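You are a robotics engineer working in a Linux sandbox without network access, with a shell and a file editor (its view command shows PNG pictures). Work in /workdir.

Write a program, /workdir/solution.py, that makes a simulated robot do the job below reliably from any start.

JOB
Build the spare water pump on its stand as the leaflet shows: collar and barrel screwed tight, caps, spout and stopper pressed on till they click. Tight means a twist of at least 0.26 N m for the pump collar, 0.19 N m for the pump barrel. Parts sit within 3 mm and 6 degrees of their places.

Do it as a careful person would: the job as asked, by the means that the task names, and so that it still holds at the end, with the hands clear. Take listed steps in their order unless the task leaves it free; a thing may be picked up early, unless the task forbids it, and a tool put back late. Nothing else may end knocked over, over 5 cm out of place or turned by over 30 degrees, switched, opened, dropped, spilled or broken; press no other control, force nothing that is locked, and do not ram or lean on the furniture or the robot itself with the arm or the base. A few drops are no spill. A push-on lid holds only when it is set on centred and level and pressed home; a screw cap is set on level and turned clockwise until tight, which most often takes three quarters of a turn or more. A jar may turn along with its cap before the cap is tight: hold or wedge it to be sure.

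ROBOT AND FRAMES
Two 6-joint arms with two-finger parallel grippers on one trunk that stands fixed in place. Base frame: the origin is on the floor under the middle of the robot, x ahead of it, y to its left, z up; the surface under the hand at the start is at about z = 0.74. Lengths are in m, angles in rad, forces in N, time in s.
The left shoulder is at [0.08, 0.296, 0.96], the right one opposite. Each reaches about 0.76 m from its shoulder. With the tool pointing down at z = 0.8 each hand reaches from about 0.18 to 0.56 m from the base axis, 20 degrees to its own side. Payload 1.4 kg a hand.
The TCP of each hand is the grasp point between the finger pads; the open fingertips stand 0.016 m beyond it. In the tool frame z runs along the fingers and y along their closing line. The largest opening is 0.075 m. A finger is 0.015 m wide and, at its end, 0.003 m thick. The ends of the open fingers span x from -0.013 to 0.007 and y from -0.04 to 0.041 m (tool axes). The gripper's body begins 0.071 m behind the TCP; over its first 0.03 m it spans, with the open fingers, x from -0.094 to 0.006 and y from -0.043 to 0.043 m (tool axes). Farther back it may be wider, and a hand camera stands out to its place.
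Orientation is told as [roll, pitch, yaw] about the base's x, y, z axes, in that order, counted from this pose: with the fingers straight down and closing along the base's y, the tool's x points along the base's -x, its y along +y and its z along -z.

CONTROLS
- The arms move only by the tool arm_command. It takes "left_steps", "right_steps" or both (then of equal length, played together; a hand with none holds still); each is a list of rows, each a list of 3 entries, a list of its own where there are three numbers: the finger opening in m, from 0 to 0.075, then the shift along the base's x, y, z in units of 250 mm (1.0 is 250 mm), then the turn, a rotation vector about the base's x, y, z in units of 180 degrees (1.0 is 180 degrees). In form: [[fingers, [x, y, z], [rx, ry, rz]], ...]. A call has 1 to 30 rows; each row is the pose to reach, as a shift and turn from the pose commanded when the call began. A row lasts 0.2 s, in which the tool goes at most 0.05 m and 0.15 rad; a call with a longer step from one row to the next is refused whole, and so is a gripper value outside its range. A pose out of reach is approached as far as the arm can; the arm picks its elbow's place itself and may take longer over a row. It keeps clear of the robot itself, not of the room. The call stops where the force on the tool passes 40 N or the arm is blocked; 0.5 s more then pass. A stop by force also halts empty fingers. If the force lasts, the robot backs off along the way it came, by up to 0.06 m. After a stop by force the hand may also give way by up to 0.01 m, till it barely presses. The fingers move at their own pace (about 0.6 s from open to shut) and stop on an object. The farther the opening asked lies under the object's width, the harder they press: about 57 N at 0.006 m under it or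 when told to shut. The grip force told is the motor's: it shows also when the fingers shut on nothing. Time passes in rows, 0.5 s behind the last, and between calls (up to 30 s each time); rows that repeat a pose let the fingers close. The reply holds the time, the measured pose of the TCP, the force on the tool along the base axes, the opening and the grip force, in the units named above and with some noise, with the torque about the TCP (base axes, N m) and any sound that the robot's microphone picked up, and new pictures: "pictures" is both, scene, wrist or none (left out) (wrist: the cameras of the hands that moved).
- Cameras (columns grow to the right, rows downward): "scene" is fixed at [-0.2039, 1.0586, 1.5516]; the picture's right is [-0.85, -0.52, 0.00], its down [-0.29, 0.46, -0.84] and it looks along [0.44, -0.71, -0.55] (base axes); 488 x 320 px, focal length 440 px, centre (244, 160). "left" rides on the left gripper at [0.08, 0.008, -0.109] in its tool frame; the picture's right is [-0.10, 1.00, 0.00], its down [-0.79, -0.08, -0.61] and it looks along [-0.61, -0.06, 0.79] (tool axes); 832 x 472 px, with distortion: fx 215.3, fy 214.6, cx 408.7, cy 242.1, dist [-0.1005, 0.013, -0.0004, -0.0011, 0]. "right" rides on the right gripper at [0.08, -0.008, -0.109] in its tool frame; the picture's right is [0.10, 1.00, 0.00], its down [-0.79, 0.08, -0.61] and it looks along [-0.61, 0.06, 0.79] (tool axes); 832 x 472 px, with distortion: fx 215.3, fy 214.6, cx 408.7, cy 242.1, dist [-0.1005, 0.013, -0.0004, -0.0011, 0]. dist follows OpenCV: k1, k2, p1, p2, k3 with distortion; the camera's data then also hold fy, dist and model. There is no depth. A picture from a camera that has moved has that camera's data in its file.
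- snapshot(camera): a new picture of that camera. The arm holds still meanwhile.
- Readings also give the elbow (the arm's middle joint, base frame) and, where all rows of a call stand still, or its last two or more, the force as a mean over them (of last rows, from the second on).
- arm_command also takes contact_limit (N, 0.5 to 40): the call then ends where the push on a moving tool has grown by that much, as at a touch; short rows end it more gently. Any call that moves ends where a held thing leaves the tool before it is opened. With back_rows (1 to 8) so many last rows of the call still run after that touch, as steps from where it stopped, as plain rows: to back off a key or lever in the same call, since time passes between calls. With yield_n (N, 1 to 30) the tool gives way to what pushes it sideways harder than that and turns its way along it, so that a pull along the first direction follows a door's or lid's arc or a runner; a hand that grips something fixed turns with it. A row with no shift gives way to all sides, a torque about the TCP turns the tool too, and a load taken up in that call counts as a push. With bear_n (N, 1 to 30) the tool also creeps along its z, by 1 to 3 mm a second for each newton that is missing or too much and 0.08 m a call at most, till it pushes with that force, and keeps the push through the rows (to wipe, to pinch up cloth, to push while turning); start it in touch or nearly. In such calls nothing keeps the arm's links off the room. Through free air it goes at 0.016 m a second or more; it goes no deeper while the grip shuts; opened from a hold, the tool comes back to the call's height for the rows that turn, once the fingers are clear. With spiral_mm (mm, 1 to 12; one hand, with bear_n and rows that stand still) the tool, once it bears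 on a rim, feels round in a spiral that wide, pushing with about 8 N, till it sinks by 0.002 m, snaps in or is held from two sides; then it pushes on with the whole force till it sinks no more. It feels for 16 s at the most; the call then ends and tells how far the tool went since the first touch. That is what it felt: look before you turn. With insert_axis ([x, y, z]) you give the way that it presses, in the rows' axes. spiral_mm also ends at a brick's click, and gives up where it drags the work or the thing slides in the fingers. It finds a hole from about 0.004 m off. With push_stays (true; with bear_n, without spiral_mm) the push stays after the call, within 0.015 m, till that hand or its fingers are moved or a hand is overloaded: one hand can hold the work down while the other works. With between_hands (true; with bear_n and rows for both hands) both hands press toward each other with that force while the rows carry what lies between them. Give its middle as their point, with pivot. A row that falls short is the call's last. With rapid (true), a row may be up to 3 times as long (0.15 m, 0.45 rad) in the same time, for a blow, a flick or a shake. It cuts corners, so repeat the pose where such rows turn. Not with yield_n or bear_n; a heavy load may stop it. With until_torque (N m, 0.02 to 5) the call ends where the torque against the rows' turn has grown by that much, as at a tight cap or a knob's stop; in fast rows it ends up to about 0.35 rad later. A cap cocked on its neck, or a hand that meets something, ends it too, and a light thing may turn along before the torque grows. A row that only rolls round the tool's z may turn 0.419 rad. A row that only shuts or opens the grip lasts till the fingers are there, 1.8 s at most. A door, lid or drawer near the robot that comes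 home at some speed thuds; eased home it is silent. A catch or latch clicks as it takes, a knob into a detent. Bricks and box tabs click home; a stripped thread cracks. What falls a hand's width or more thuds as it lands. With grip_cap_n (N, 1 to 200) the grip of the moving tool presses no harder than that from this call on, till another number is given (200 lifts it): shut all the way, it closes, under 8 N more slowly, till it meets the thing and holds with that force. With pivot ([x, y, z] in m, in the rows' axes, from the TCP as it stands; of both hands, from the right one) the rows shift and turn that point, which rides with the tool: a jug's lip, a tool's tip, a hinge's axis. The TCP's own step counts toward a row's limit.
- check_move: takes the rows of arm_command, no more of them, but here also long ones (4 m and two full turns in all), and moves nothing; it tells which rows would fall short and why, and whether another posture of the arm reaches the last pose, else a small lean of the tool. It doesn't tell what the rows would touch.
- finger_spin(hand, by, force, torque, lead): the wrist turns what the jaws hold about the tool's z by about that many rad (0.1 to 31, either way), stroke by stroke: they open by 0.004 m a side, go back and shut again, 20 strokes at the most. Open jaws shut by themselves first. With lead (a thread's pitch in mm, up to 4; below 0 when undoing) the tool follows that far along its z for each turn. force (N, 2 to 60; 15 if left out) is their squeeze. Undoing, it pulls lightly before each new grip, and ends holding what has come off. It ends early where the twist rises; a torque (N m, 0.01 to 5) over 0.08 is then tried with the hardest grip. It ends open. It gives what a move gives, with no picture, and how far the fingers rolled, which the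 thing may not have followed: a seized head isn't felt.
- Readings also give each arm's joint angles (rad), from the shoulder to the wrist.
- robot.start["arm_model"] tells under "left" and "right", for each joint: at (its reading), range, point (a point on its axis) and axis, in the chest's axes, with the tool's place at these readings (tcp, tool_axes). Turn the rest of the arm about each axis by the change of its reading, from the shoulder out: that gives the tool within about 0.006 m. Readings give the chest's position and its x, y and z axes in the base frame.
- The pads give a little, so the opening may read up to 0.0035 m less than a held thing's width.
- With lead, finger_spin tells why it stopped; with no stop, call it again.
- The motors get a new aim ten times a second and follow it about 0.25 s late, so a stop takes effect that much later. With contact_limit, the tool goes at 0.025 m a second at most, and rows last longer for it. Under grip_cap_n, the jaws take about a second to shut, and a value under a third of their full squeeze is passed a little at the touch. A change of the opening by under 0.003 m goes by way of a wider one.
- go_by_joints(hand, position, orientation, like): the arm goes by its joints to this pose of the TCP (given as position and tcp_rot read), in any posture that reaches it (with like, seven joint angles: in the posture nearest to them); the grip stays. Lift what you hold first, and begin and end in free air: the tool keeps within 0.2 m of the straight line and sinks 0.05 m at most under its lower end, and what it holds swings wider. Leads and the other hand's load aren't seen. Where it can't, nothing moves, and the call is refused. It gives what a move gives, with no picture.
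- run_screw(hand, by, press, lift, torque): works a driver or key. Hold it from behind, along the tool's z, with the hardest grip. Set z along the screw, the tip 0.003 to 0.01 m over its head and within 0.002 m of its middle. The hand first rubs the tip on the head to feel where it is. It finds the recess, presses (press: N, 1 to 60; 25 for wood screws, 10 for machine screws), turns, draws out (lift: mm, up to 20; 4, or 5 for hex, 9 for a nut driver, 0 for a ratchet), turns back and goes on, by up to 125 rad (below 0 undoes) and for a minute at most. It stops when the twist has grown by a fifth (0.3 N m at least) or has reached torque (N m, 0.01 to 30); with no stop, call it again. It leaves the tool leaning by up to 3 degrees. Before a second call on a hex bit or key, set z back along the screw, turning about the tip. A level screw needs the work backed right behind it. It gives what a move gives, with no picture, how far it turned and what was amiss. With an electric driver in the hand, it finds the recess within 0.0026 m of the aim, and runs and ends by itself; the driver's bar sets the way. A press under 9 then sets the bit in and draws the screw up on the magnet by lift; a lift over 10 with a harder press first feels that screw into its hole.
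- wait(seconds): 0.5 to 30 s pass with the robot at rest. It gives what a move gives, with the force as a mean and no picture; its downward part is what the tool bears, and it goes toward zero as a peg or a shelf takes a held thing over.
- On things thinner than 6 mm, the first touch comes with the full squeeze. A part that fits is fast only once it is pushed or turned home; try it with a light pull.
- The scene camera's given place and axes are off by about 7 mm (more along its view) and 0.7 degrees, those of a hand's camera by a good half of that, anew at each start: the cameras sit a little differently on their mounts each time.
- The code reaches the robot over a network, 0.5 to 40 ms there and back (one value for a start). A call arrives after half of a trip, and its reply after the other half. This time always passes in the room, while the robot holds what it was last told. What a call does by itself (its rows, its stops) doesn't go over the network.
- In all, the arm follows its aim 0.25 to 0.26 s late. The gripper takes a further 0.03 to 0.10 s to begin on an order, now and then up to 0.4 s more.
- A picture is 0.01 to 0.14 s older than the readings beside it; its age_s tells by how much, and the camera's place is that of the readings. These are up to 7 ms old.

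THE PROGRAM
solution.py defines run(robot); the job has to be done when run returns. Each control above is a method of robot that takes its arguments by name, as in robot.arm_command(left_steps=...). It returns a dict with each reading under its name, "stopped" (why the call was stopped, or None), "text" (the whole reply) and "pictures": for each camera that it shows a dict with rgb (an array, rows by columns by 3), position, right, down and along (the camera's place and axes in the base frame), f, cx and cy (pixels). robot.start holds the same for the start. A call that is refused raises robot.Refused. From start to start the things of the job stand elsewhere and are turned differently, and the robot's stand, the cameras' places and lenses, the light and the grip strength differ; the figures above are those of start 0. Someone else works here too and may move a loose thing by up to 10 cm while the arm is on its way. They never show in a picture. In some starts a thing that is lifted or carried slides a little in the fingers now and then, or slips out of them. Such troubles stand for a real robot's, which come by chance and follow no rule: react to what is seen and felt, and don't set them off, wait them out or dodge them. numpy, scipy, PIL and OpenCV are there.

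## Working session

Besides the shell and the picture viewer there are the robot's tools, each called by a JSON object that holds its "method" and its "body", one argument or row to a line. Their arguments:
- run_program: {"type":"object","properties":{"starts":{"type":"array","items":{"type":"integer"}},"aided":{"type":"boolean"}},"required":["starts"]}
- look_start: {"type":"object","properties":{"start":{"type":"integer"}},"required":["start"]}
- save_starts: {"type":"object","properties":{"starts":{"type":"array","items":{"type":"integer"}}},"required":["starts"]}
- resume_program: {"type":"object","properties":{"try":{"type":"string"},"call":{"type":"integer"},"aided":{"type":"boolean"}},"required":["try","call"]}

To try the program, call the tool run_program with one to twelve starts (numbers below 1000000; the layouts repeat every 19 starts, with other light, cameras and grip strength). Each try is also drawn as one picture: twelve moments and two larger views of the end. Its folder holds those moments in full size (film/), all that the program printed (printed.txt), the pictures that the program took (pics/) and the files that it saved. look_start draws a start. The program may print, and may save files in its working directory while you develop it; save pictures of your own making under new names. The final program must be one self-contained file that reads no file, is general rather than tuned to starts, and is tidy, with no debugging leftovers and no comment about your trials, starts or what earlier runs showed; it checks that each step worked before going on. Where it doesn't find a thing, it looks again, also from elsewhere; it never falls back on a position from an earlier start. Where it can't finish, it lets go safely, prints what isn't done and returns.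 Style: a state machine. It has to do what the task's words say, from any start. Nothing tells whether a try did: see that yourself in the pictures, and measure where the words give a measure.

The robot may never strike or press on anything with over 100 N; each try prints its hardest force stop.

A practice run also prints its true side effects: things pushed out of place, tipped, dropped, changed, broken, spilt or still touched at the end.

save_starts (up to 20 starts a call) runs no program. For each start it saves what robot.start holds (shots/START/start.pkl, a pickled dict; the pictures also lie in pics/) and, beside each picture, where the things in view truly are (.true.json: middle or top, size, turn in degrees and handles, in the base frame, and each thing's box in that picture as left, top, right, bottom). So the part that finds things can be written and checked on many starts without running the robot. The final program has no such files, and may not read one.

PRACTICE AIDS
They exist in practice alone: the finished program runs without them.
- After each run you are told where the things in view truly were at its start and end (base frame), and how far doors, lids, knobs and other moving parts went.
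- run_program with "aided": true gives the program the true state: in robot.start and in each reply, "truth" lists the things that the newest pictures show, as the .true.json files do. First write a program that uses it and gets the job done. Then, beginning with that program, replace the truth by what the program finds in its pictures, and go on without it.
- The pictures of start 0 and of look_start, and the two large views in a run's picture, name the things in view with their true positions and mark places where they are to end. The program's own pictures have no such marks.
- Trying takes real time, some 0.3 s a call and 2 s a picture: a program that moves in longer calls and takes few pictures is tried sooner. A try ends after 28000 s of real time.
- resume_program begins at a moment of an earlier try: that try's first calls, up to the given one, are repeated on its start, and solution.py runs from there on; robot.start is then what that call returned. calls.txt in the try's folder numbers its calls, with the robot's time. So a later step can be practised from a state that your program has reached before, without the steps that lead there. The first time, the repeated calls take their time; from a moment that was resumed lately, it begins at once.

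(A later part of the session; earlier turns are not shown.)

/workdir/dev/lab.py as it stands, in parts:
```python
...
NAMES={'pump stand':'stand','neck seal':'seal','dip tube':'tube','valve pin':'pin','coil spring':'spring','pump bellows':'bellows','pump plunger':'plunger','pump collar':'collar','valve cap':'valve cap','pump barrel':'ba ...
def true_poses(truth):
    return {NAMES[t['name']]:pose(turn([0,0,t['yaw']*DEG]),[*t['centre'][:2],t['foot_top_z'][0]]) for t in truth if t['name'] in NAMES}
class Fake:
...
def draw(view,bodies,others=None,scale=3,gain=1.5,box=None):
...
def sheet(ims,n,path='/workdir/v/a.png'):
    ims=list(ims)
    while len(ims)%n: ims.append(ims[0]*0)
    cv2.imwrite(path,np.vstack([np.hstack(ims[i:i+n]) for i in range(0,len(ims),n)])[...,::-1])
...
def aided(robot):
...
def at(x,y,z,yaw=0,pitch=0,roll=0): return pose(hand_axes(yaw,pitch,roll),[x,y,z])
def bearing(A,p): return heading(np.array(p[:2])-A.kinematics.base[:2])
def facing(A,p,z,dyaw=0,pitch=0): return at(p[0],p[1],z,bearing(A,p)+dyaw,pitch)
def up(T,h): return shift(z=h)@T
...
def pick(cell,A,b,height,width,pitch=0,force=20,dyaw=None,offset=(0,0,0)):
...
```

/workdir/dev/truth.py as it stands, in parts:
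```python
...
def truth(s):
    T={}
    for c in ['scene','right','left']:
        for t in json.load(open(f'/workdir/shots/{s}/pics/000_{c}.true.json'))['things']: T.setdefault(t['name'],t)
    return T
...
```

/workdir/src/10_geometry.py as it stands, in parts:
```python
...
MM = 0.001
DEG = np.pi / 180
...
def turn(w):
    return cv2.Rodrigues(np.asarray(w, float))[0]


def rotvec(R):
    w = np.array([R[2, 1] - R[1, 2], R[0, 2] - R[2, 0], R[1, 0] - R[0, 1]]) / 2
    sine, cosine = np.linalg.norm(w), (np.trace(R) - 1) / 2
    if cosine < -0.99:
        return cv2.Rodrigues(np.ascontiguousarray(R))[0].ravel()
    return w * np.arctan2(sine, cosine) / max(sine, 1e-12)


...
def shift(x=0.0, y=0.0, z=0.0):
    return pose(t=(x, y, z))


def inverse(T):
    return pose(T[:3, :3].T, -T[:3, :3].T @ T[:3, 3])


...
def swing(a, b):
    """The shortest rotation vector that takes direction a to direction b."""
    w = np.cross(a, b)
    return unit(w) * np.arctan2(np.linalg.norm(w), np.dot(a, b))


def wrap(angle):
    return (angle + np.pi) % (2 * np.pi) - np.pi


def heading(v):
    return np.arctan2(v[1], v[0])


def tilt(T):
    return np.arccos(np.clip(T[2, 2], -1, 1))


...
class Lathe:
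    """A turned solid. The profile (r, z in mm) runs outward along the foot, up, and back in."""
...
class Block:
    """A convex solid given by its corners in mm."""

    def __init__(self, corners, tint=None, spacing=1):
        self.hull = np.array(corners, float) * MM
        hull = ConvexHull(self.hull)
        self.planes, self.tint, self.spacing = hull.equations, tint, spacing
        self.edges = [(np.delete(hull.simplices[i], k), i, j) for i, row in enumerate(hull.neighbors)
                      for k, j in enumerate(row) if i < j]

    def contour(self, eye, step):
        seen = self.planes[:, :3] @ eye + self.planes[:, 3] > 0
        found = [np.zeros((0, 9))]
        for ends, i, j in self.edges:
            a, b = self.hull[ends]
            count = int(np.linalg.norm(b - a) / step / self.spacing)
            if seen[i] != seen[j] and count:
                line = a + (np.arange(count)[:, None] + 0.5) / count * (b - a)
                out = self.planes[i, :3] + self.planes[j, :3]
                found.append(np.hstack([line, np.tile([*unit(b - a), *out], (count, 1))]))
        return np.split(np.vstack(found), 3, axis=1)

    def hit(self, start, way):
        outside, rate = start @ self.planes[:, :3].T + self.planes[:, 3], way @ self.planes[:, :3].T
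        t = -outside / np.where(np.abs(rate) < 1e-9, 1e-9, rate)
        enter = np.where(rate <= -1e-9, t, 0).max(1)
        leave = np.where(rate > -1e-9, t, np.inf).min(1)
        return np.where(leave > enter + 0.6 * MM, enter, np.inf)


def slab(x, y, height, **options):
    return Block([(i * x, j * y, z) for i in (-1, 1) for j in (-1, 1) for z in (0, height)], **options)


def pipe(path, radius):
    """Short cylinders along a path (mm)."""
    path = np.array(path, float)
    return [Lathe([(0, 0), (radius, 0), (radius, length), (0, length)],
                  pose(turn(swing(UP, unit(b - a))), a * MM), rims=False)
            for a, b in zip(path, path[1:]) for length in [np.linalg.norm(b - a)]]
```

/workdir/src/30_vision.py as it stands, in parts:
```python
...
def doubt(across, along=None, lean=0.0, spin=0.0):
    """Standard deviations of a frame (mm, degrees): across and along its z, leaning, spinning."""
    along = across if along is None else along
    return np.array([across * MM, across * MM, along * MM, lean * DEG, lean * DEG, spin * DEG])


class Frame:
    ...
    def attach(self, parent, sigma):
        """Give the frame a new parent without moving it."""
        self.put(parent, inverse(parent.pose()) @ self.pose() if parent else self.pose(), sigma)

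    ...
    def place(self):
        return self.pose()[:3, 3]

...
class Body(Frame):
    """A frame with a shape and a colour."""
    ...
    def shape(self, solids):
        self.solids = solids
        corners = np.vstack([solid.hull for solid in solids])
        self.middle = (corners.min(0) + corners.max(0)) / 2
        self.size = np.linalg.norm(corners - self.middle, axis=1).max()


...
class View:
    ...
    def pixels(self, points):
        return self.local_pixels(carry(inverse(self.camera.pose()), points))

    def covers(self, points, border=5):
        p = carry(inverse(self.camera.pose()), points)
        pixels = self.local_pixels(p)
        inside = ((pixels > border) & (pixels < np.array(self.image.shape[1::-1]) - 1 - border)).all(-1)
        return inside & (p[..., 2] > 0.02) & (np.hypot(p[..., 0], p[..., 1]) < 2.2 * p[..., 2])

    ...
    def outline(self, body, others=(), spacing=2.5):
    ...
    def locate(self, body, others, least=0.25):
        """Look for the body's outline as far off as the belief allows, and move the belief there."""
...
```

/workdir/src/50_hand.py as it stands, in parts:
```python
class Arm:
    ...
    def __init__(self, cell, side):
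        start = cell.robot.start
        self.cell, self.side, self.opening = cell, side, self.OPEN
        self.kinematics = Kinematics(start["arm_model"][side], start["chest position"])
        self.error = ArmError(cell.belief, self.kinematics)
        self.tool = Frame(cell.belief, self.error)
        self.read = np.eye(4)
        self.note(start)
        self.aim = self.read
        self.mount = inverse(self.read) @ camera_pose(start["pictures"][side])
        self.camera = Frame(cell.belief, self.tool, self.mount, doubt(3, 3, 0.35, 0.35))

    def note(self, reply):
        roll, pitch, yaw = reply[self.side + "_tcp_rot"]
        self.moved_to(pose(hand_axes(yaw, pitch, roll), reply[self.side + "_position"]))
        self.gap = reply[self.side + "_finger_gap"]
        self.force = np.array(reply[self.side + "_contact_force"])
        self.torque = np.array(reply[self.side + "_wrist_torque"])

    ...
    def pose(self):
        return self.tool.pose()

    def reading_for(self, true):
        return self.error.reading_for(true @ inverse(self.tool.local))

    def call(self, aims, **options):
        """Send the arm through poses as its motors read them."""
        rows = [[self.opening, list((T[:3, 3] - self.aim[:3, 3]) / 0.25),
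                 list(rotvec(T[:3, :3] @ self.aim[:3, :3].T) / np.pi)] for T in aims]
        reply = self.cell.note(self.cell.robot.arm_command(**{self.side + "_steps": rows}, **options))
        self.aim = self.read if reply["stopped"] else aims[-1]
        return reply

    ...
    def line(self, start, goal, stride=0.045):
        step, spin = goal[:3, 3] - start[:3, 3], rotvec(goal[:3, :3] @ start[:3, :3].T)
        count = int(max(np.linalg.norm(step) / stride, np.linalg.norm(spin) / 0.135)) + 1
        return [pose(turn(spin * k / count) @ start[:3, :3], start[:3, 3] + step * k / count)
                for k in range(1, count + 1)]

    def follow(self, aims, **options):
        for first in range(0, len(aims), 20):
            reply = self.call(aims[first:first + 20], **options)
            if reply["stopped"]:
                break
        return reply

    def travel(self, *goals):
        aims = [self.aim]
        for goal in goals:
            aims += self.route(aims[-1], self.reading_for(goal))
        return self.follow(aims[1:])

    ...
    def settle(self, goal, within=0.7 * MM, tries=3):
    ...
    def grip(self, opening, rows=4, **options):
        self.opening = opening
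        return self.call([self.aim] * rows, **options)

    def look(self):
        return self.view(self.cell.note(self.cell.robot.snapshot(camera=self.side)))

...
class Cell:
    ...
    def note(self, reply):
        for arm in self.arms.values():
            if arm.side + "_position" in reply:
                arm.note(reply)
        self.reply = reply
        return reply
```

View /workdir/v/a.png

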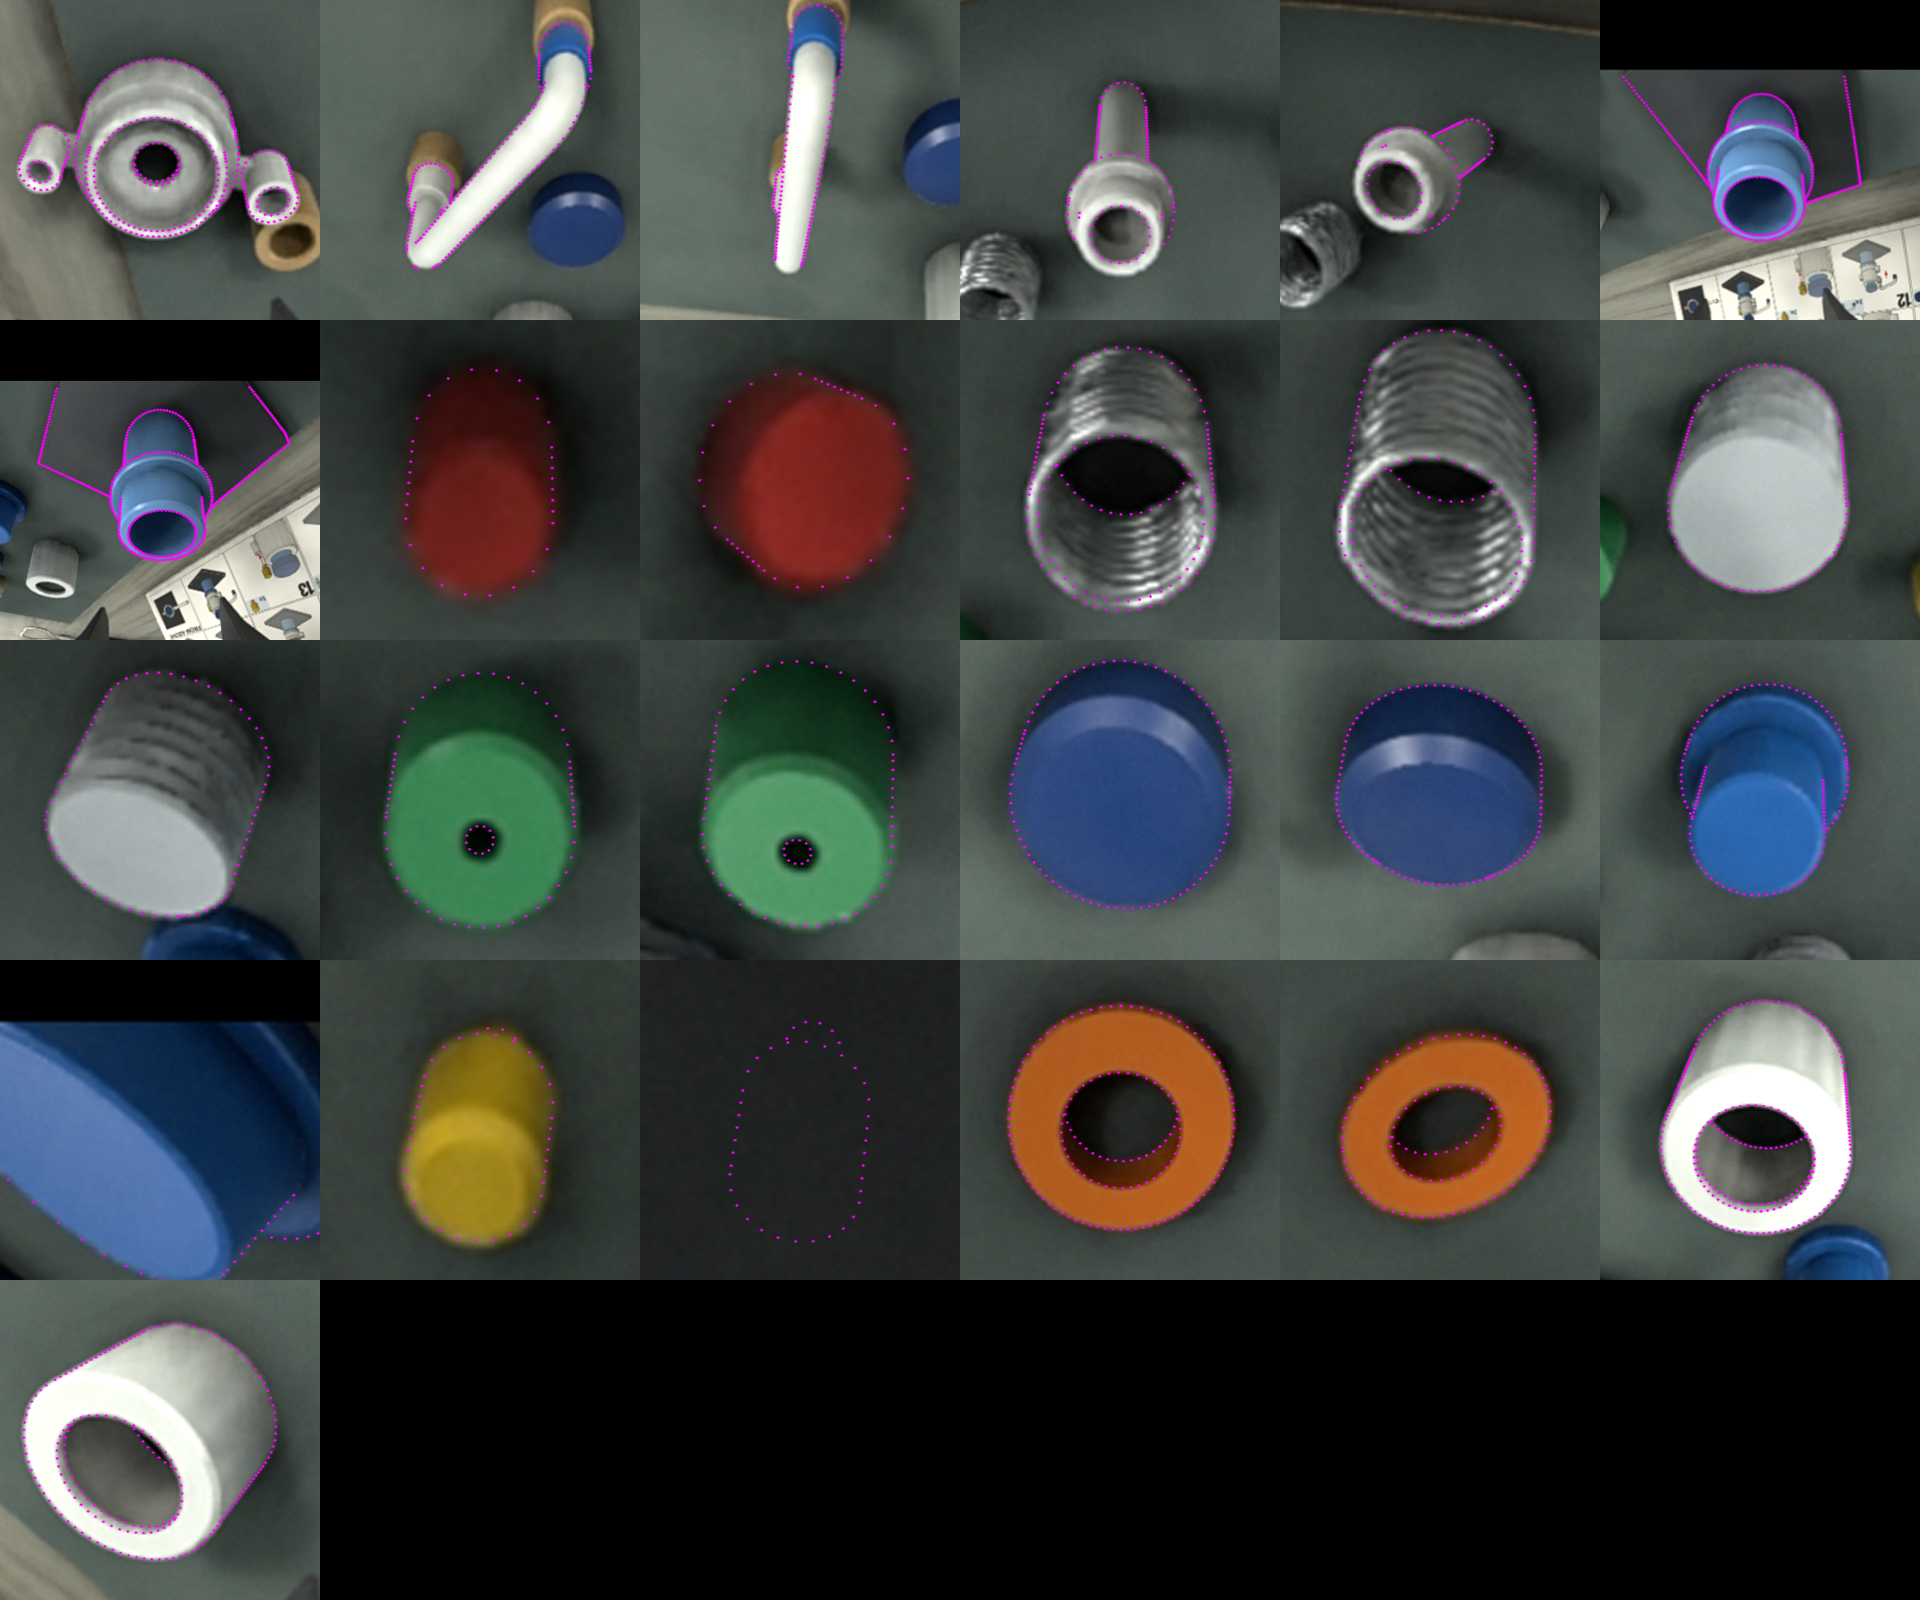

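```bash
cd /workdir; cat > src/20_parts.py <<'E'


# ---------------------------------------------------------------- the kit

LIGHT, DARK, BLUE = (0.33, 0.33, 0.33), (-0.33, -0.33, -0.33), (-0.7, 0.0, 0.8)
SPOUT_SOCKET, VENT_SOCKET = shift(0, -40 * MM, 13.6 * MM), shift(0, 38.4 * MM, 13.6 * MM)


def cup(radius, height, hole=0.0, floor=0.0, chamfer=1.2):
    """A round part with a chamfered top, and a hole that goes down to `floor`."""
    inside = [(hole, height), (hole, floor), (0, floor)] if hole else [(0, height)]
    outside = [(0, 0), (radius, 0), (radius, height - chamfer), (radius - chamfer, height)]
    return [(hole, 0)] + outside[1:] + inside[:1] if hole and not floor else outside + inside


def spout_solids():
    """The spout stands on its plug and points along -y."""
    bend = [(9.7 * np.cos(a), 49 + 9.7 * np.sin(a)) for a in np.linspace(0, np.pi / 2, 4)]
    path = [(0, 0, 27)] + [(0, y - 9.7, z) for y, z in bend] + [(0, -60.6 - y, z) for y, z in bend[::-1]]
    return pipe(path + [(0, -70.3, 44)], 5.1) + [
        Lathe([(0, 0), (5, 0), (5, 13.3), (8, 13.3), (8, 27), (0, 27)]),
        Lathe([(0, 30.5), (6.5, 30.5), (6.5, 44), (0, 44)], shift(0, -70.3 * MM), tint=BLUE)]


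def finger_solids(gap):
    """Both fingers in the tool's frame. Each level is (z, back edge, inner face, outer face)."""
    levels = [(15.9, -5, 0.3, 2.7), (-12, -32.3, 0.7, 7.8), (-36, -59.2, 1.5, 17.5)]
    return [Block([(x, side * (gap / 2 / MM + y), z) for z, back, inner, outer in pair
                   for x, y in ((6, inner), (6, outer), (back, inner), (back + 0.6 * (outer - 2.7), 0.86 * outer))],
                  lengthwise=True)
            for side in (1, -1) for pair in zip(levels, levels[1:])]


SHAPES = {
    "stand": ([Lathe([(19, 11), (24, 11), (24, 63.1), (30.2, 63.1), (30.2, 66.1), (24.1, 66.1), (24.1, 89), (23, 90), (19, 90)]),
               slab(69.6, 59.3, 11, tint=DARK)], (-0.5, 0.1, 0.7)),
    "seal": ([Lathe([(12.7, 0), (18, 0), (18, 8.8), (23.7, 8.8), (23.7, 10.8), (12.7, 10.8)])], (0.8, 0.0, -0.7)),
    "tube": ([Lathe([(0, 0), (7.6, 0), (7.6, 70), (13.6, 70), (13.6, 73.5), (10.6, 73.5), (10.6, 83.5), (7.3, 83.5), (7.3, 74), (0, 74)])], LIGHT),
    "pin": ([Lathe(cup(6.5, 18, chamfer=1.2))], (0.9, -0.5, -0.4)),
    "spring": ([Lathe(cup(16.3, 34.3, 14.4, chamfer=0.4))], LIGHT),
    "bellows": ([Lathe(cup(20.1, 39.7, chamfer=1.8))], LIGHT),
    "plunger": ([Lathe([(0, 0), (23.5, 0), (23.5, 8.8), (16.8, 8.8), (16.8, 39.2), (16.2, 39.8), (0, 39.8)])], BLUE),
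    "collar": ([Lathe([(25, 0), (28.5, 0), (28.5, 19.5), (27.7, 20.3), (23.8, 20.3), (23.8, 28.9), (23.2, 29.5), (20.9, 29.5), (20.9, 19.4), (8.1, 19.4), (8.1, 16.4), (25, 16.4)]),
                Lathe(cup(8.5, 20, 5.4, 2, 0.5), SPOUT_SOCKET), Lathe(cup(6.9, 20, 3.8, 2, 0.5), VENT_SOCKET)], LIGHT),
    "valve cap": ([Lathe(cup(13.4, 22.9, 2.2, 13, 1.0))], (-0.7, 0.9, -0.2)),
    "barrel": ([Lathe([(25, 0), (27.6, 0), (27.6, 48.5), (26.1, 50), (17.4, 50), (17.4, 46.5), (25, 46.5)])], LIGHT),
    "push cap": ([Lathe([(0, 0), (21.5, 0), (21.5, 13), (18, 16.6), (0, 16.6)])], (-0.6, -0.4, 1.0)),
    "spout": (spout_solids(), LIGHT),
    "stopper": ([Lathe([(0, 0), (3.3, 0), (3.3, 8.7), (6.8, 8.7), (6.8, 22.2), (5, 24), (0, 24)])], (0.5, 0.4, -0.9)),
}
E
python3 - <<'E'
p='/workdir/src/10_geometry.py'; s=open(p).read()
s=s.replace('''    """A convex solid given by its corners in mm."""

    def __init__(self, corners, tint=None, spacing=1):''','''    """A convex solid given by its corners in mm. If lengthwise, its cuts across z make no outline."""

    def __init__(self, corners, tint=None, spacing=1, lengthwise=False):''')
s=s.replace('''                      for k, j in enumerate(row) if i < j]
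''','''                      for k, j in enumerate(row) if i < j]
        if lengthwise:
            self.edges = [edge for edge in self.edges if np.ptp(self.hull[edge[0], 2]) or self.hull[edge[0][0], 2] > 0]
''')
open(p,'w').write(s)
p='/workdir/src/50_hand.py'; s=open(p).read()
s=s.replace('''        self.read = np.eye(4)
''','''        self.read, self.gap = np.eye(4), self.OPEN
        self.fingers = Body(cell.belief, side + " fingers", finger_solids(self.gap), DARK, self.tool)
''')
s=s.replace('''        self.force = np.array''','''        self.fingers.shape(finger_solids(self.gap))
        self.force = np.array''')
open(p,'w').write(s)
p='/workdir/dev/lab.py'; s=open(p).read()
s=s.replace('''    return {NAMES[t['name']]:pose(turn([0,0,t['yaw']*DEG]),[*t['centre'][:2],t['foot_top_z'][0]]) for t in truth if t['name'] in NAMES}''',
'''    OFF={'collar':shift(0,0.0016,0),'spout':shift(0,0.0343,0)}
    return {NAMES[t['name']]:pose(turn([0,0,t['yaw']*DEG]),[*t['centre'][:2],t['foot_top_z'][0]])@OFF.get(NAMES[t['name']],np.eye(4)) for t in truth if t['name'] in NAMES}''')
s+='''
class Tap:
    """logs every call"""
    def __init__(s,robot): s.r=robot; s.start=robot.start; s.Refused=robot.Refused; s.n=0; s.f=open('tap.txt','w'); s.truth={}
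    def __getattr__(s,name):
        def f(**kw):
            o=getattr(s.r,name)(**kw); s.n+=1
            for t in o.get('truth',[]) or []: s.truth[NAMES.get(t['name'],t['name'])]=t
            k={a:(len(b) if a.endswith('steps') else b) for a,b in kw.items()}
            side='right' if 'right_steps' in kw or kw.get('hand')=='right' else 'left'
            keep=[l for l in o['text'].split('\\n') if not l.startswith(('left_','right_','chest','time_s')) and 'joints allow' not in l]
            s.f.write('%d %s %s t=%s %s | %s\\n'%(s.n,name,k,o.get('time_s'),' '.join(str(o.get(side+x)).replace(' ','') for x in('_position','_tcp_rot','_contact_force','_wrist_torque','_finger_gap','_gripper_force')) if 'time_s' in o and side+'_position' in o else '',' / '.join(keep)[:600])); s.f.flush()
            return o
        return f
    def mark(s,*a): s.f.write('## '+' '.join(map(str,a))+'\\n')
def see(cell,A,bodies=None,fingers=True):
    v=A.look(); B=[b for b in cell.parts.values() if b.known]+[a.fingers for a in cell.arms.values()]
    vis=[b for b in sorted(bodies or B[:-2],key=lambda b:-b.size) if v.covers(b.place()) and (bodies or v.pixels(b.place())[1]<215)]
    if fingers: vis=[A.fingers]+vis
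    ok=[b for b in vis if v.locate(b,B)]
    v.agreed=v.fit(ok,B) if ok else {}
    return v
def true_rel(tap,a,b):
    t,u=tap.truth[a],tap.truth[b]; return [round((t['centre'][k]-u['centre'][k])*1000) for k in(0,1)],round((t['foot_top_z'][0]-u['foot_top_z'][0])*1000),t['tilt'],t['yaw']
def aim_part(A,b,target,free_spin=True):
    """tool pose that takes the held body to the target pose"""
    T=b.pose()
    if free_spin: target=pose(turn(swing(T[:3,2],target[:3,2]))@T[:3,:3],target[:3,3])
    return target@inverse(T)@A.pose()
def offset(b,target):
    D=inverse(target)@b.pose(); return 'off %s lean %.1f'%(np.round(target[:3,:3]@D[:3,3]*1000,1),tilt(D)/DEG)
'''
open(p,'w').write(s)
E
cat > solution.py <<'E'
import sys; sys.path.insert(0,'/workdir/dev')
from lab import *
def run(robot):
    robot=Tap(robot); cell=aided(robot); L,R=cell.arms['left'],cell.arms['right']; P=cell.parts; S=P['stand']; k=[0]
    def shot(A,bs,tag):
        v=see(cell,A,bs); k[0]+=1
        cv2.imwrite('s%02d.png'%k[0],draw(v,bs+[A.fingers],list(P.values())+[A.fingers],box=(300,130,520,330))[...,::-1])
        print(tag,{b.name:round(a,2) for b,a in v.agreed.items()})
    R.travel(at(0.25,-0.3,0.98))
    for T in (at(0.33,0.25,0.92,0.6),at(0.4,0.15,0.92,-1.2,-0.3)):
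        L.travel(T); see(cell,L)
    A=L
    def bring(b,seat,hover,refs,dyaw=0):
        robot.mark('bring',b.name)
        H=A.pose().copy(); H[2,3]=0.90; A.follow(A.line(A.aim,A.reading_for(H),0.03)); shot(A,[b],'held')
        print(b.local[:3,3]*1000,rotvec(b.local[:3,:3]@np.diag([1,-1,-1.]))/DEG)
        G=facing(A,S.place(),0.9,dyaw); G=pose(G[:3,:3],G[:3,3]+up(seat(),hover)[:3,3]-(G@b.local)[:3,3])
        H[2,3]=G[2,3]+0.03
        A.travel(H,up(G,0.03),up(G,0.01)); shot(A,[b]+refs,'over')
        A.settle(aim_part(A,b,up(seat(),hover)),tries=2); shot(A,[b]+refs,'hover'); print(offset(b,up(seat(),hover)))
        A.settle(aim_part(A,b,up(seat(),hover)),tries=2); shot(A,[b]+refs,'hover'); print(offset(b,up(seat(),hover)),true_rel(robot,b.name,'stand'))
    def leave(b,w):
        A.grip(min(0.075,w+0.014)); b.attach(S,doubt(1,1,1,3)); A.follow(A.line(A.aim,up(A.aim,0.04),0.02)); shot(A,[b,S],'left'); print('END',b.name,true_rel(robot,b.name,'stand'),b.local[:3,3]*1000)
    b=P['seal']; pick(cell,A,b,0.0195,0.047); seat=lambda:S.pose()@shift(z=0.081)
    bring(b,seat,0.014,[S])
    for i in range(9):
        A.call([up(A.aim,-0.003)]); print(offset(b,seat()),A.force)
    leave(b,0.047)
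    b=P['collar']; pick(cell,A,b,0.026,0.057,force=40,dyaw=wrap(2*(heading(b.pose()[:3,1])-bearing(A,b.place())))/2); seat=lambda:S.pose()@shift(z=0.076)
    bring(b,seat,0.022,[S,P['seal']],dyaw=1.2)
    robot.mark('spiral')
    A.call([A.aim]*3,bear_n=10,spiral_mm=4); A.aim=A.read; print(offset(b,seat()),A.force); shot(A,[b,S],'on'); print(true_rel(robot,b.name,'stand'))
    for i in range(3):
        o=cell.note(robot.finger_spin(hand='left',by=3.0,force=30,torque=0.33,lead=3)); A.aim=A.read
        A.look(); print(true_rel(robot,b.name,'stand'),robot.truth['stand'])
E
```

```text
(no output)
```

{"method": "run_program", "body": {
  "starts": [0],
  "aided": true
}}

```text
start 0: the program ran to its end; ended at 294 s after 56 calls; force stops 0; side effects: none; picture: runs/013_start0/film.png
truly, at the start (base frame, m): pump stand middle [0.428, 0.158, 0.794], turned -179.0 degrees; neck seal middle [0.293, 0.393, 0.754], turned 64.0 degrees; dip tube middle [0.223, 0.268, 0.791], turned 111.0 degrees; valve pin middle [0.248, 0.33, 0.758], turned 155.0 degrees; coil spring middle [0.269, 0.205, 0.766], turned -142.0 degrees; pump bellows middle [0.275, 0.085, 0.769], turned -76.0 degrees; pump plunger middle [0.336, 0.032, 0.769], turned 179.0 degrees; pump collar middle [0.475, 0.396, 0.766], turned -108.0 degrees; valve cap middle [0.292, 0.143, 0.76], turned 155.0 degrees; pump barrel middle [0.403, -0.029, 0.774], turned -94.0 degrees; push cap middle [0.324, -0.077, 0.758], turned -34.0 degrees; pump spout middle [0.308, -0.141, 0.784], turned -90.0 degrees; vent stopper middle [0.217, 0.069, 0.761], turned 55.0 degrees; pump board middle [0.342, 0.099, 0.759], turned -90.0 degrees; pump leaflet middle [0.665, 0.138, 0.873], turned -90.0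 degrees
truly, at the end (base frame, m): pump stand middle [0.429, 0.157, 0.794], turned -179.0 degrees; neck seal middle [0.429, 0.157, 0.836], turned 21.0 degrees; dip tube middle [0.223, 0.267, 0.791], turned 111.0 degrees; valve pin middle [0.248, 0.329, 0.758], turned 155.0 degrees; coil spring middle [0.269, 0.204, 0.766], turned -142.0 degrees; pump bellows middle [0.275, 0.084, 0.769], turned -76.0 degrees; pump plunger middle [0.336, 0.032, 0.769], turned 179.0 degrees; pump collar middle [0.429, 0.159, 0.848], turned 157.0 degrees; valve cap middle [0.292, 0.142, 0.76], turned 155.0 degrees; pump barrel middle [0.403, -0.029, 0.774], turned -94.0 degrees; push cap middle [0.324, -0.077, 0.758], turned -34.0 degrees; pump spout middle [0.308, -0.141, 0.784], turned -90.0 degrees; vent stopper middle [0.217, 0.068, 0.761], turned 55.0 degrees; pump board middle [0.342, 0.099, 0.759], turned -90.0 degrees; pump leaflet middle [0.665, 0.138, 0.873], turned -90.0 degrees; white lead middle [0.444, -0.49, 0.743]
pick seal gap 0.0463 16.6 None local [ 0.3648 -0.0053 19.1621]
held {'left fingers': np.float64(0.7), 'seal': np.float64(0.87)}
[ 0.3495  0.0476 19.0688] [ -1.5483  -0.3789 137.8222]
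over {'left fingers': np.float64(0.52), 'stand': np.float64(0.5), 'seal': np.float64(0.9)}
hover {'left fingers': np.float64(0.46), 'stand': np.float64(0.44), 'seal': np.float64(0.92)}
off [0.4 0.2 1.1] lean 0.3
hover {'left fingers': np.float64(0.46), 'stand': np.float64(0.43), 'seal': np.float64(0.92)}
off [-0.5 -1.  -2.3] lean 0.2 ([0, -2], 91, 2, 21.0)
off [-0.3 -1.6 11.3] lean 0.1 [ 4.  -1.8  0.5]
off [ 0.5 -1.5 10.1] lean 0.3 [ 2.2 -1.5  0.6]
off [ 0.6 -0.9  8.4] lean 0.3 [1.7 0.4 0.6]
off [ 0.7 -0.9  8.3] lean 0.3 [ 2.9 -1.2  3.3]
off [ 0.2 -0.7  7.5] lean 0.3 [ 3.8 -0.9  2.7]
off [ 0.2 -0.4  5.9] lean 0.3 [ 3.6 -1.9  5.7]
off [ 0.1 -0.6  5.8] lean 0.3 [ 3.2 -2.1  7. ]
off [-0.2 -1.4  5.9] lean 0.2 [ 0.6 -1.4  7.3]
off [ 0.  -0.2  5.7] lean 0.4 [-0.2 -0.9  8.3]
left {'left fingers': np.float64(0.45), 'stand': np.float64(0.42), 'seal': np.float64(0.97)}
END seal ([0, -1], 82, 0, 21.0) [-0.0354  0.6422 82.9843]
pick collar gap 0.0559 36.7 None local [-0.2622  0.3241 26.8331]
held {'left fingers': np.float64(0.68), 'collar': np.float64(0.76)}
[-1.2196  0.0447 26.8822] [ -0.3368  -0.485  -89.9293]
over {'left fingers': np.float64(0.6), 'stand': np.float64(0.4), 'collar': np.float64(0.86)}
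hover {'left fingers': np.float64(0.61), 'stand': np.float64(0.35), 'collar': np.float64(0.87)}
off [ 0.3 -0.2  0.3] lean 0.1
hover {'left fingers': np.float64(0.61), 'stand': np.float64(0.39), 'collar': np.float64(0.88)}
off [ 1.4 -0.3 -0.3] lean 0.1 ([0, -2], 98, 0, -42.0)
off [ 0.  -0.9  2.9] lean 1.4 [-0.8  0.4 10.2]
on {'left fingers': np.float64(0.6), 'stand': np.float64(0.38), 'collar': np.float64(0.57)}
([-1, -1], 83, 0, -44.0)
([1, 2], 82, 0, 158.0) {'name': 'pump stand', 'centre': [0.428, 0.157, 0.794], 'size': [0.14, 0.12, 0.09], 'yaw': -179.0, 'tilt': 0, 'foot_top_z': [0.749, 0.839]}
([1, 2], 82, 0, 158.0) {'name': 'pump stand', 'centre': [0.428, 0.157, 0.794], 'size': [0.14, 0.12, 0.09], 'yaw': -179.0, 'tilt': 0, 'foot_top_z': [0.749, 0.839]}
([0, 2], 82, 0, 157.0) {'name': 'pump stand', 'centre': [0.429, 0.157, 0.794], 'size': [0.14, 0.12, 0.09], 'yaw': -179.0, 'tilt': 0, 'foot_top_z': [0.749, 0.839]}
```

```bash
cd /workdir; sed -n '/## bring seal/,$p' runs/013_start0/tap.txt | cut -c1-700 | grep -v snapshot; python3 - <<'E'
import sys; sys.path.insert(0,'dev')
from lab import *
sheet([cv2.imread(f)[...,::-1] for f in sorted(glob.glob('runs/013_start0/s*.png'))[:10][1::2]+sorted(glob.glob('runs/013_start0/s*.png'))[4:5]],3)
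E
```

```text
## bring seal
11 arm_command {'left_steps': 5} t=23.2 [0.2879,0.3945,0.8943] [0.061,0.028,0.323] [1.1,0.6,-2.7] [0.02,-0.08,0.0] 0.0463 16.7 | 
13 arm_command {'left_steps': 10} t=25.9 [0.4308,0.1563,0.8798] [0.042,0.0,-0.428] [2.4,-0.8,2.0] [0.01,0.09,0.03] 0.0463 16.4 | 
15 arm_command {'left_steps': 13} t=29.2 [0.4306,0.156,0.8619] [0.031,0.037,-0.43] [0.7,0.2,-1.4] [-0.02,-0.02,0.02] 0.0463 16.9 | 
16 arm_command {'left_steps': 13} t=32.3 [0.4315,0.1557,0.8648] [0.038,0.035,-0.422] [1.0,-0.4,0.4] [0.03,0.01,0.0] 0.0463 17.0 | 
18 arm_command {'left_steps': 13} t=35.7 [0.4291,0.1563,0.8621] [0.033,0.044,-0.424] [0.6,-0.4,-0.1] [0.0,-0.01,0.01] 0.0463 16.5 | 
19 arm_command {'left_steps': 13} t=38.8 [0.4303,0.1554,0.8615] [0.031,0.037,-0.421] [-0.4,0.0,-0.7] [-0.04,-0.01,0.02] 0.0463 17.0 | 
21 arm_command {'left_steps': 1} t=39.7 [0.4306,0.1544,0.8613] [0.032,0.033,-0.422] [4.0,-1.8,0.5] [0.02,0.06,-0.03] 0.0463 16.2 | 
22 arm_command {'left_steps': 1} t=40.5 [0.4313,0.1545,0.86] [0.031,0.03,-0.42] [2.2,-1.5,0.6] [-0.02,0.05,-0.01] 0.0463 16.7 | 
23 arm_command {'left_steps': 1} t=41.2 [0.4314,0.1551,0.8583] [0.031,0.03,-0.42] [1.7,0.4,0.6] [-0.03,0.03,-0.01] 0.0463 16.3 | 
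24 arm_command {'left_steps': 1} t=41.9 [0.4315,0.1551,0.8582] [0.031,0.03,-0.42] [2.9,-1.2,3.3] [-0.05,0.02,0.02] 0.0463 16.7 | 
25 arm_command {'left_steps': 1} t=42.6 [0.431,0.1553,0.8574] [0.031,0.03,-0.419] [3.8,-0.9,2.7] [-0.08,0.07,0.02] 0.0463 16.6 | 
26 arm_command {'left_steps': 1} t=43.3 [0.4309,0.1556,0.8558] [0.031,0.03,-0.419] [3.6,-1.9,5.7] [0.06,0.04,0.04] 0.0463 16.5 | 
27 arm_command {'left_steps': 1} t=44.1 [0.4308,0.1553,0.8557] [0.032,0.03,-0.421] [3.2,-2.1,7.0] [0.09,-0.01,0.02] 0.0463 16.7 | 
28 arm_command {'left_steps': 1} t=44.8 [0.4305,0.1545,0.8558] [0.032,0.03,-0.421] [0.6,-1.4,7.3] [0.07,-0.06,0.02] 0.0463 16.7 | 
29 arm_command {'left_steps': 1} t=45.5 [0.4307,0.1558,0.8556] [0.031,0.028,-0.419] [-0.2,-0.9,8.3] [0.1,-0.05,-0.01] 0.0463 16.8 | 
30 arm_command {'left_steps': 4} t=47.0 [0.4331,0.154,0.8518] [0.031,0.012,-0.419] [0.2,-0.4,1.9] [0.04,0.07,0.0] 0.061 0.0 | 
31 arm_command {'left_steps': 3} t=48.2 [0.4298,0.1558,0.8692] [0.031,0.044,-0.419] [-1.2,0.2,-1.6] [-0.02,-0.06,-0.02] 0.061 0.1 | 
33 arm_command {'left_steps': 9} t=50.7 [0.4767,0.3958,0.821] [0.045,0.026,-0.365] [0.2,0.3,0.9] [-0.05,0.05,0.04] 0.0746 0.0 | 
35 arm_command {'left_steps': 13} t=54.0 [0.4756,0.3955,0.8029] [0.04,0.042,-0.379] [1.6,-0.2,-0.1] [-0.02,0.04,0.01] 0.0746 0.0 | 
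36 arm_command {'left_steps': 14} t=57.3 [0.4743,0.3952,0.7714] [0.04,0.044,-0.373] [-0.5,-0.1,-0.7] [0.01,-0.01,0.02] 0.0746 0.1 | 
37 arm_command {'left_steps': 13} t=60.4 [0.4763,0.3951,0.7759] [0.044,0.043,-0.382] [-3.4,-0.2,0.5] [0.05,0.02,-0.05] 0.0746 0.0 | 
38 arm_command {'left_steps': 7, 'grip_cap_n': 40} t=63.6 [0.4763,0.3951,0.7763] [0.044,0.043,-0.381] [-1.1,-0.2,-0.1] [-0.03,-0.01,-0.03] 0.0559 36.7 | 
## bring collar
39 arm_command {'left_steps': 5} t=65.1 [0.476,0.3959,0.8891] [0.033,0.059,-0.38] [-4.4,-0.6,-3.2] [0.02,-0.1,0.03] 0.0559 37.0 | 
41 arm_command {'left_steps': 11} t=68.0 [0.4261,0.1559,0.8792] [0.044,-0.026,0.764] [5.3,-0.8,-0.1] [-0.01,0.11,0.03] 0.0559 36.8 | 
43 arm_command {'left_steps': 13} t=71.3 [0.4257,0.1554,0.8668] [0.031,-0.028,0.768] [0.6,0.0,0.3] [0.02,0.01,-0.03] 0.0559 36.9 | 
44 arm_command {'left_steps': 13} t=74.5 [0.4266,0.1553,0.8723] [0.026,-0.031,0.765] [0.2,-0.8,-1.2] [-0.03,0.0,-0.03] 0.0559 36.7 | 
46 arm_command {'left_steps': 13} t=77.8 [0.4258,0.1561,0.869] [0.03,-0.028,0.763] [-0.7,-0.2,0.1] [0.02,0.02,0.02] 0.0559 36.7 | 
47 arm_command {'left_steps': 13} t=80.9 [0.4275,0.1552,0.8716] [0.023,-0.031,0.77] [-1.5,0.5,-1.3] [-0.01,-0.01,0.01] 0.0559 36.6 | 
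## spiral
49 arm_command {'left_steps': 3, 'bear_n': 10, 'spiral_mm': 4} t=99.9 [0.4264,0.1551,0.8526] [0.016,-0.007,0.746] [-0.8,0.4,10.2] [0.04,0.05,0.03] 0.0559 37.5 | the left tool went since the first touch: [0.0002, 0.0002, -0.0026]
51 finger_spin {'hand': 'left', 'by': 3.0, 'force': 30, 'torque': 0.33, 'lead': 3} t=165.8 [0.4333,0.1533,0.8494] [0.028,0.028,-2.008] [0.5,0.3,0.6] [0.03,0.03,0.04] 0.0748 0.0 | fingers rolled: 2.81 / strokes: 4
53 finger_spin {'hand': 'left', 'by': 3.0, 'force': 30, 'torque': 0.33, 'lead': 3} t=231.0 [0.4361,0.1547,0.8279] [0.033,0.045,-2.386] [-0.2,-1.0,0.7] [0.02,0.02,0.02] 0.0748 0.0 | fingers rolled: 0.052 / strokes: 3
55 finger_spin {'hand': 'left', 'by': 3.0, 'force': 30, 'torque': 0.33, 'lead': 3} t=293.7 [0.434,0.1528,0.8089] [0.012,0.049,-2.538] [-1.3,1.6,0.6] [-0.04,0.0,0.03] 0.0748 0.1 | fingers rolled: 0.052 / strokes: 3
```

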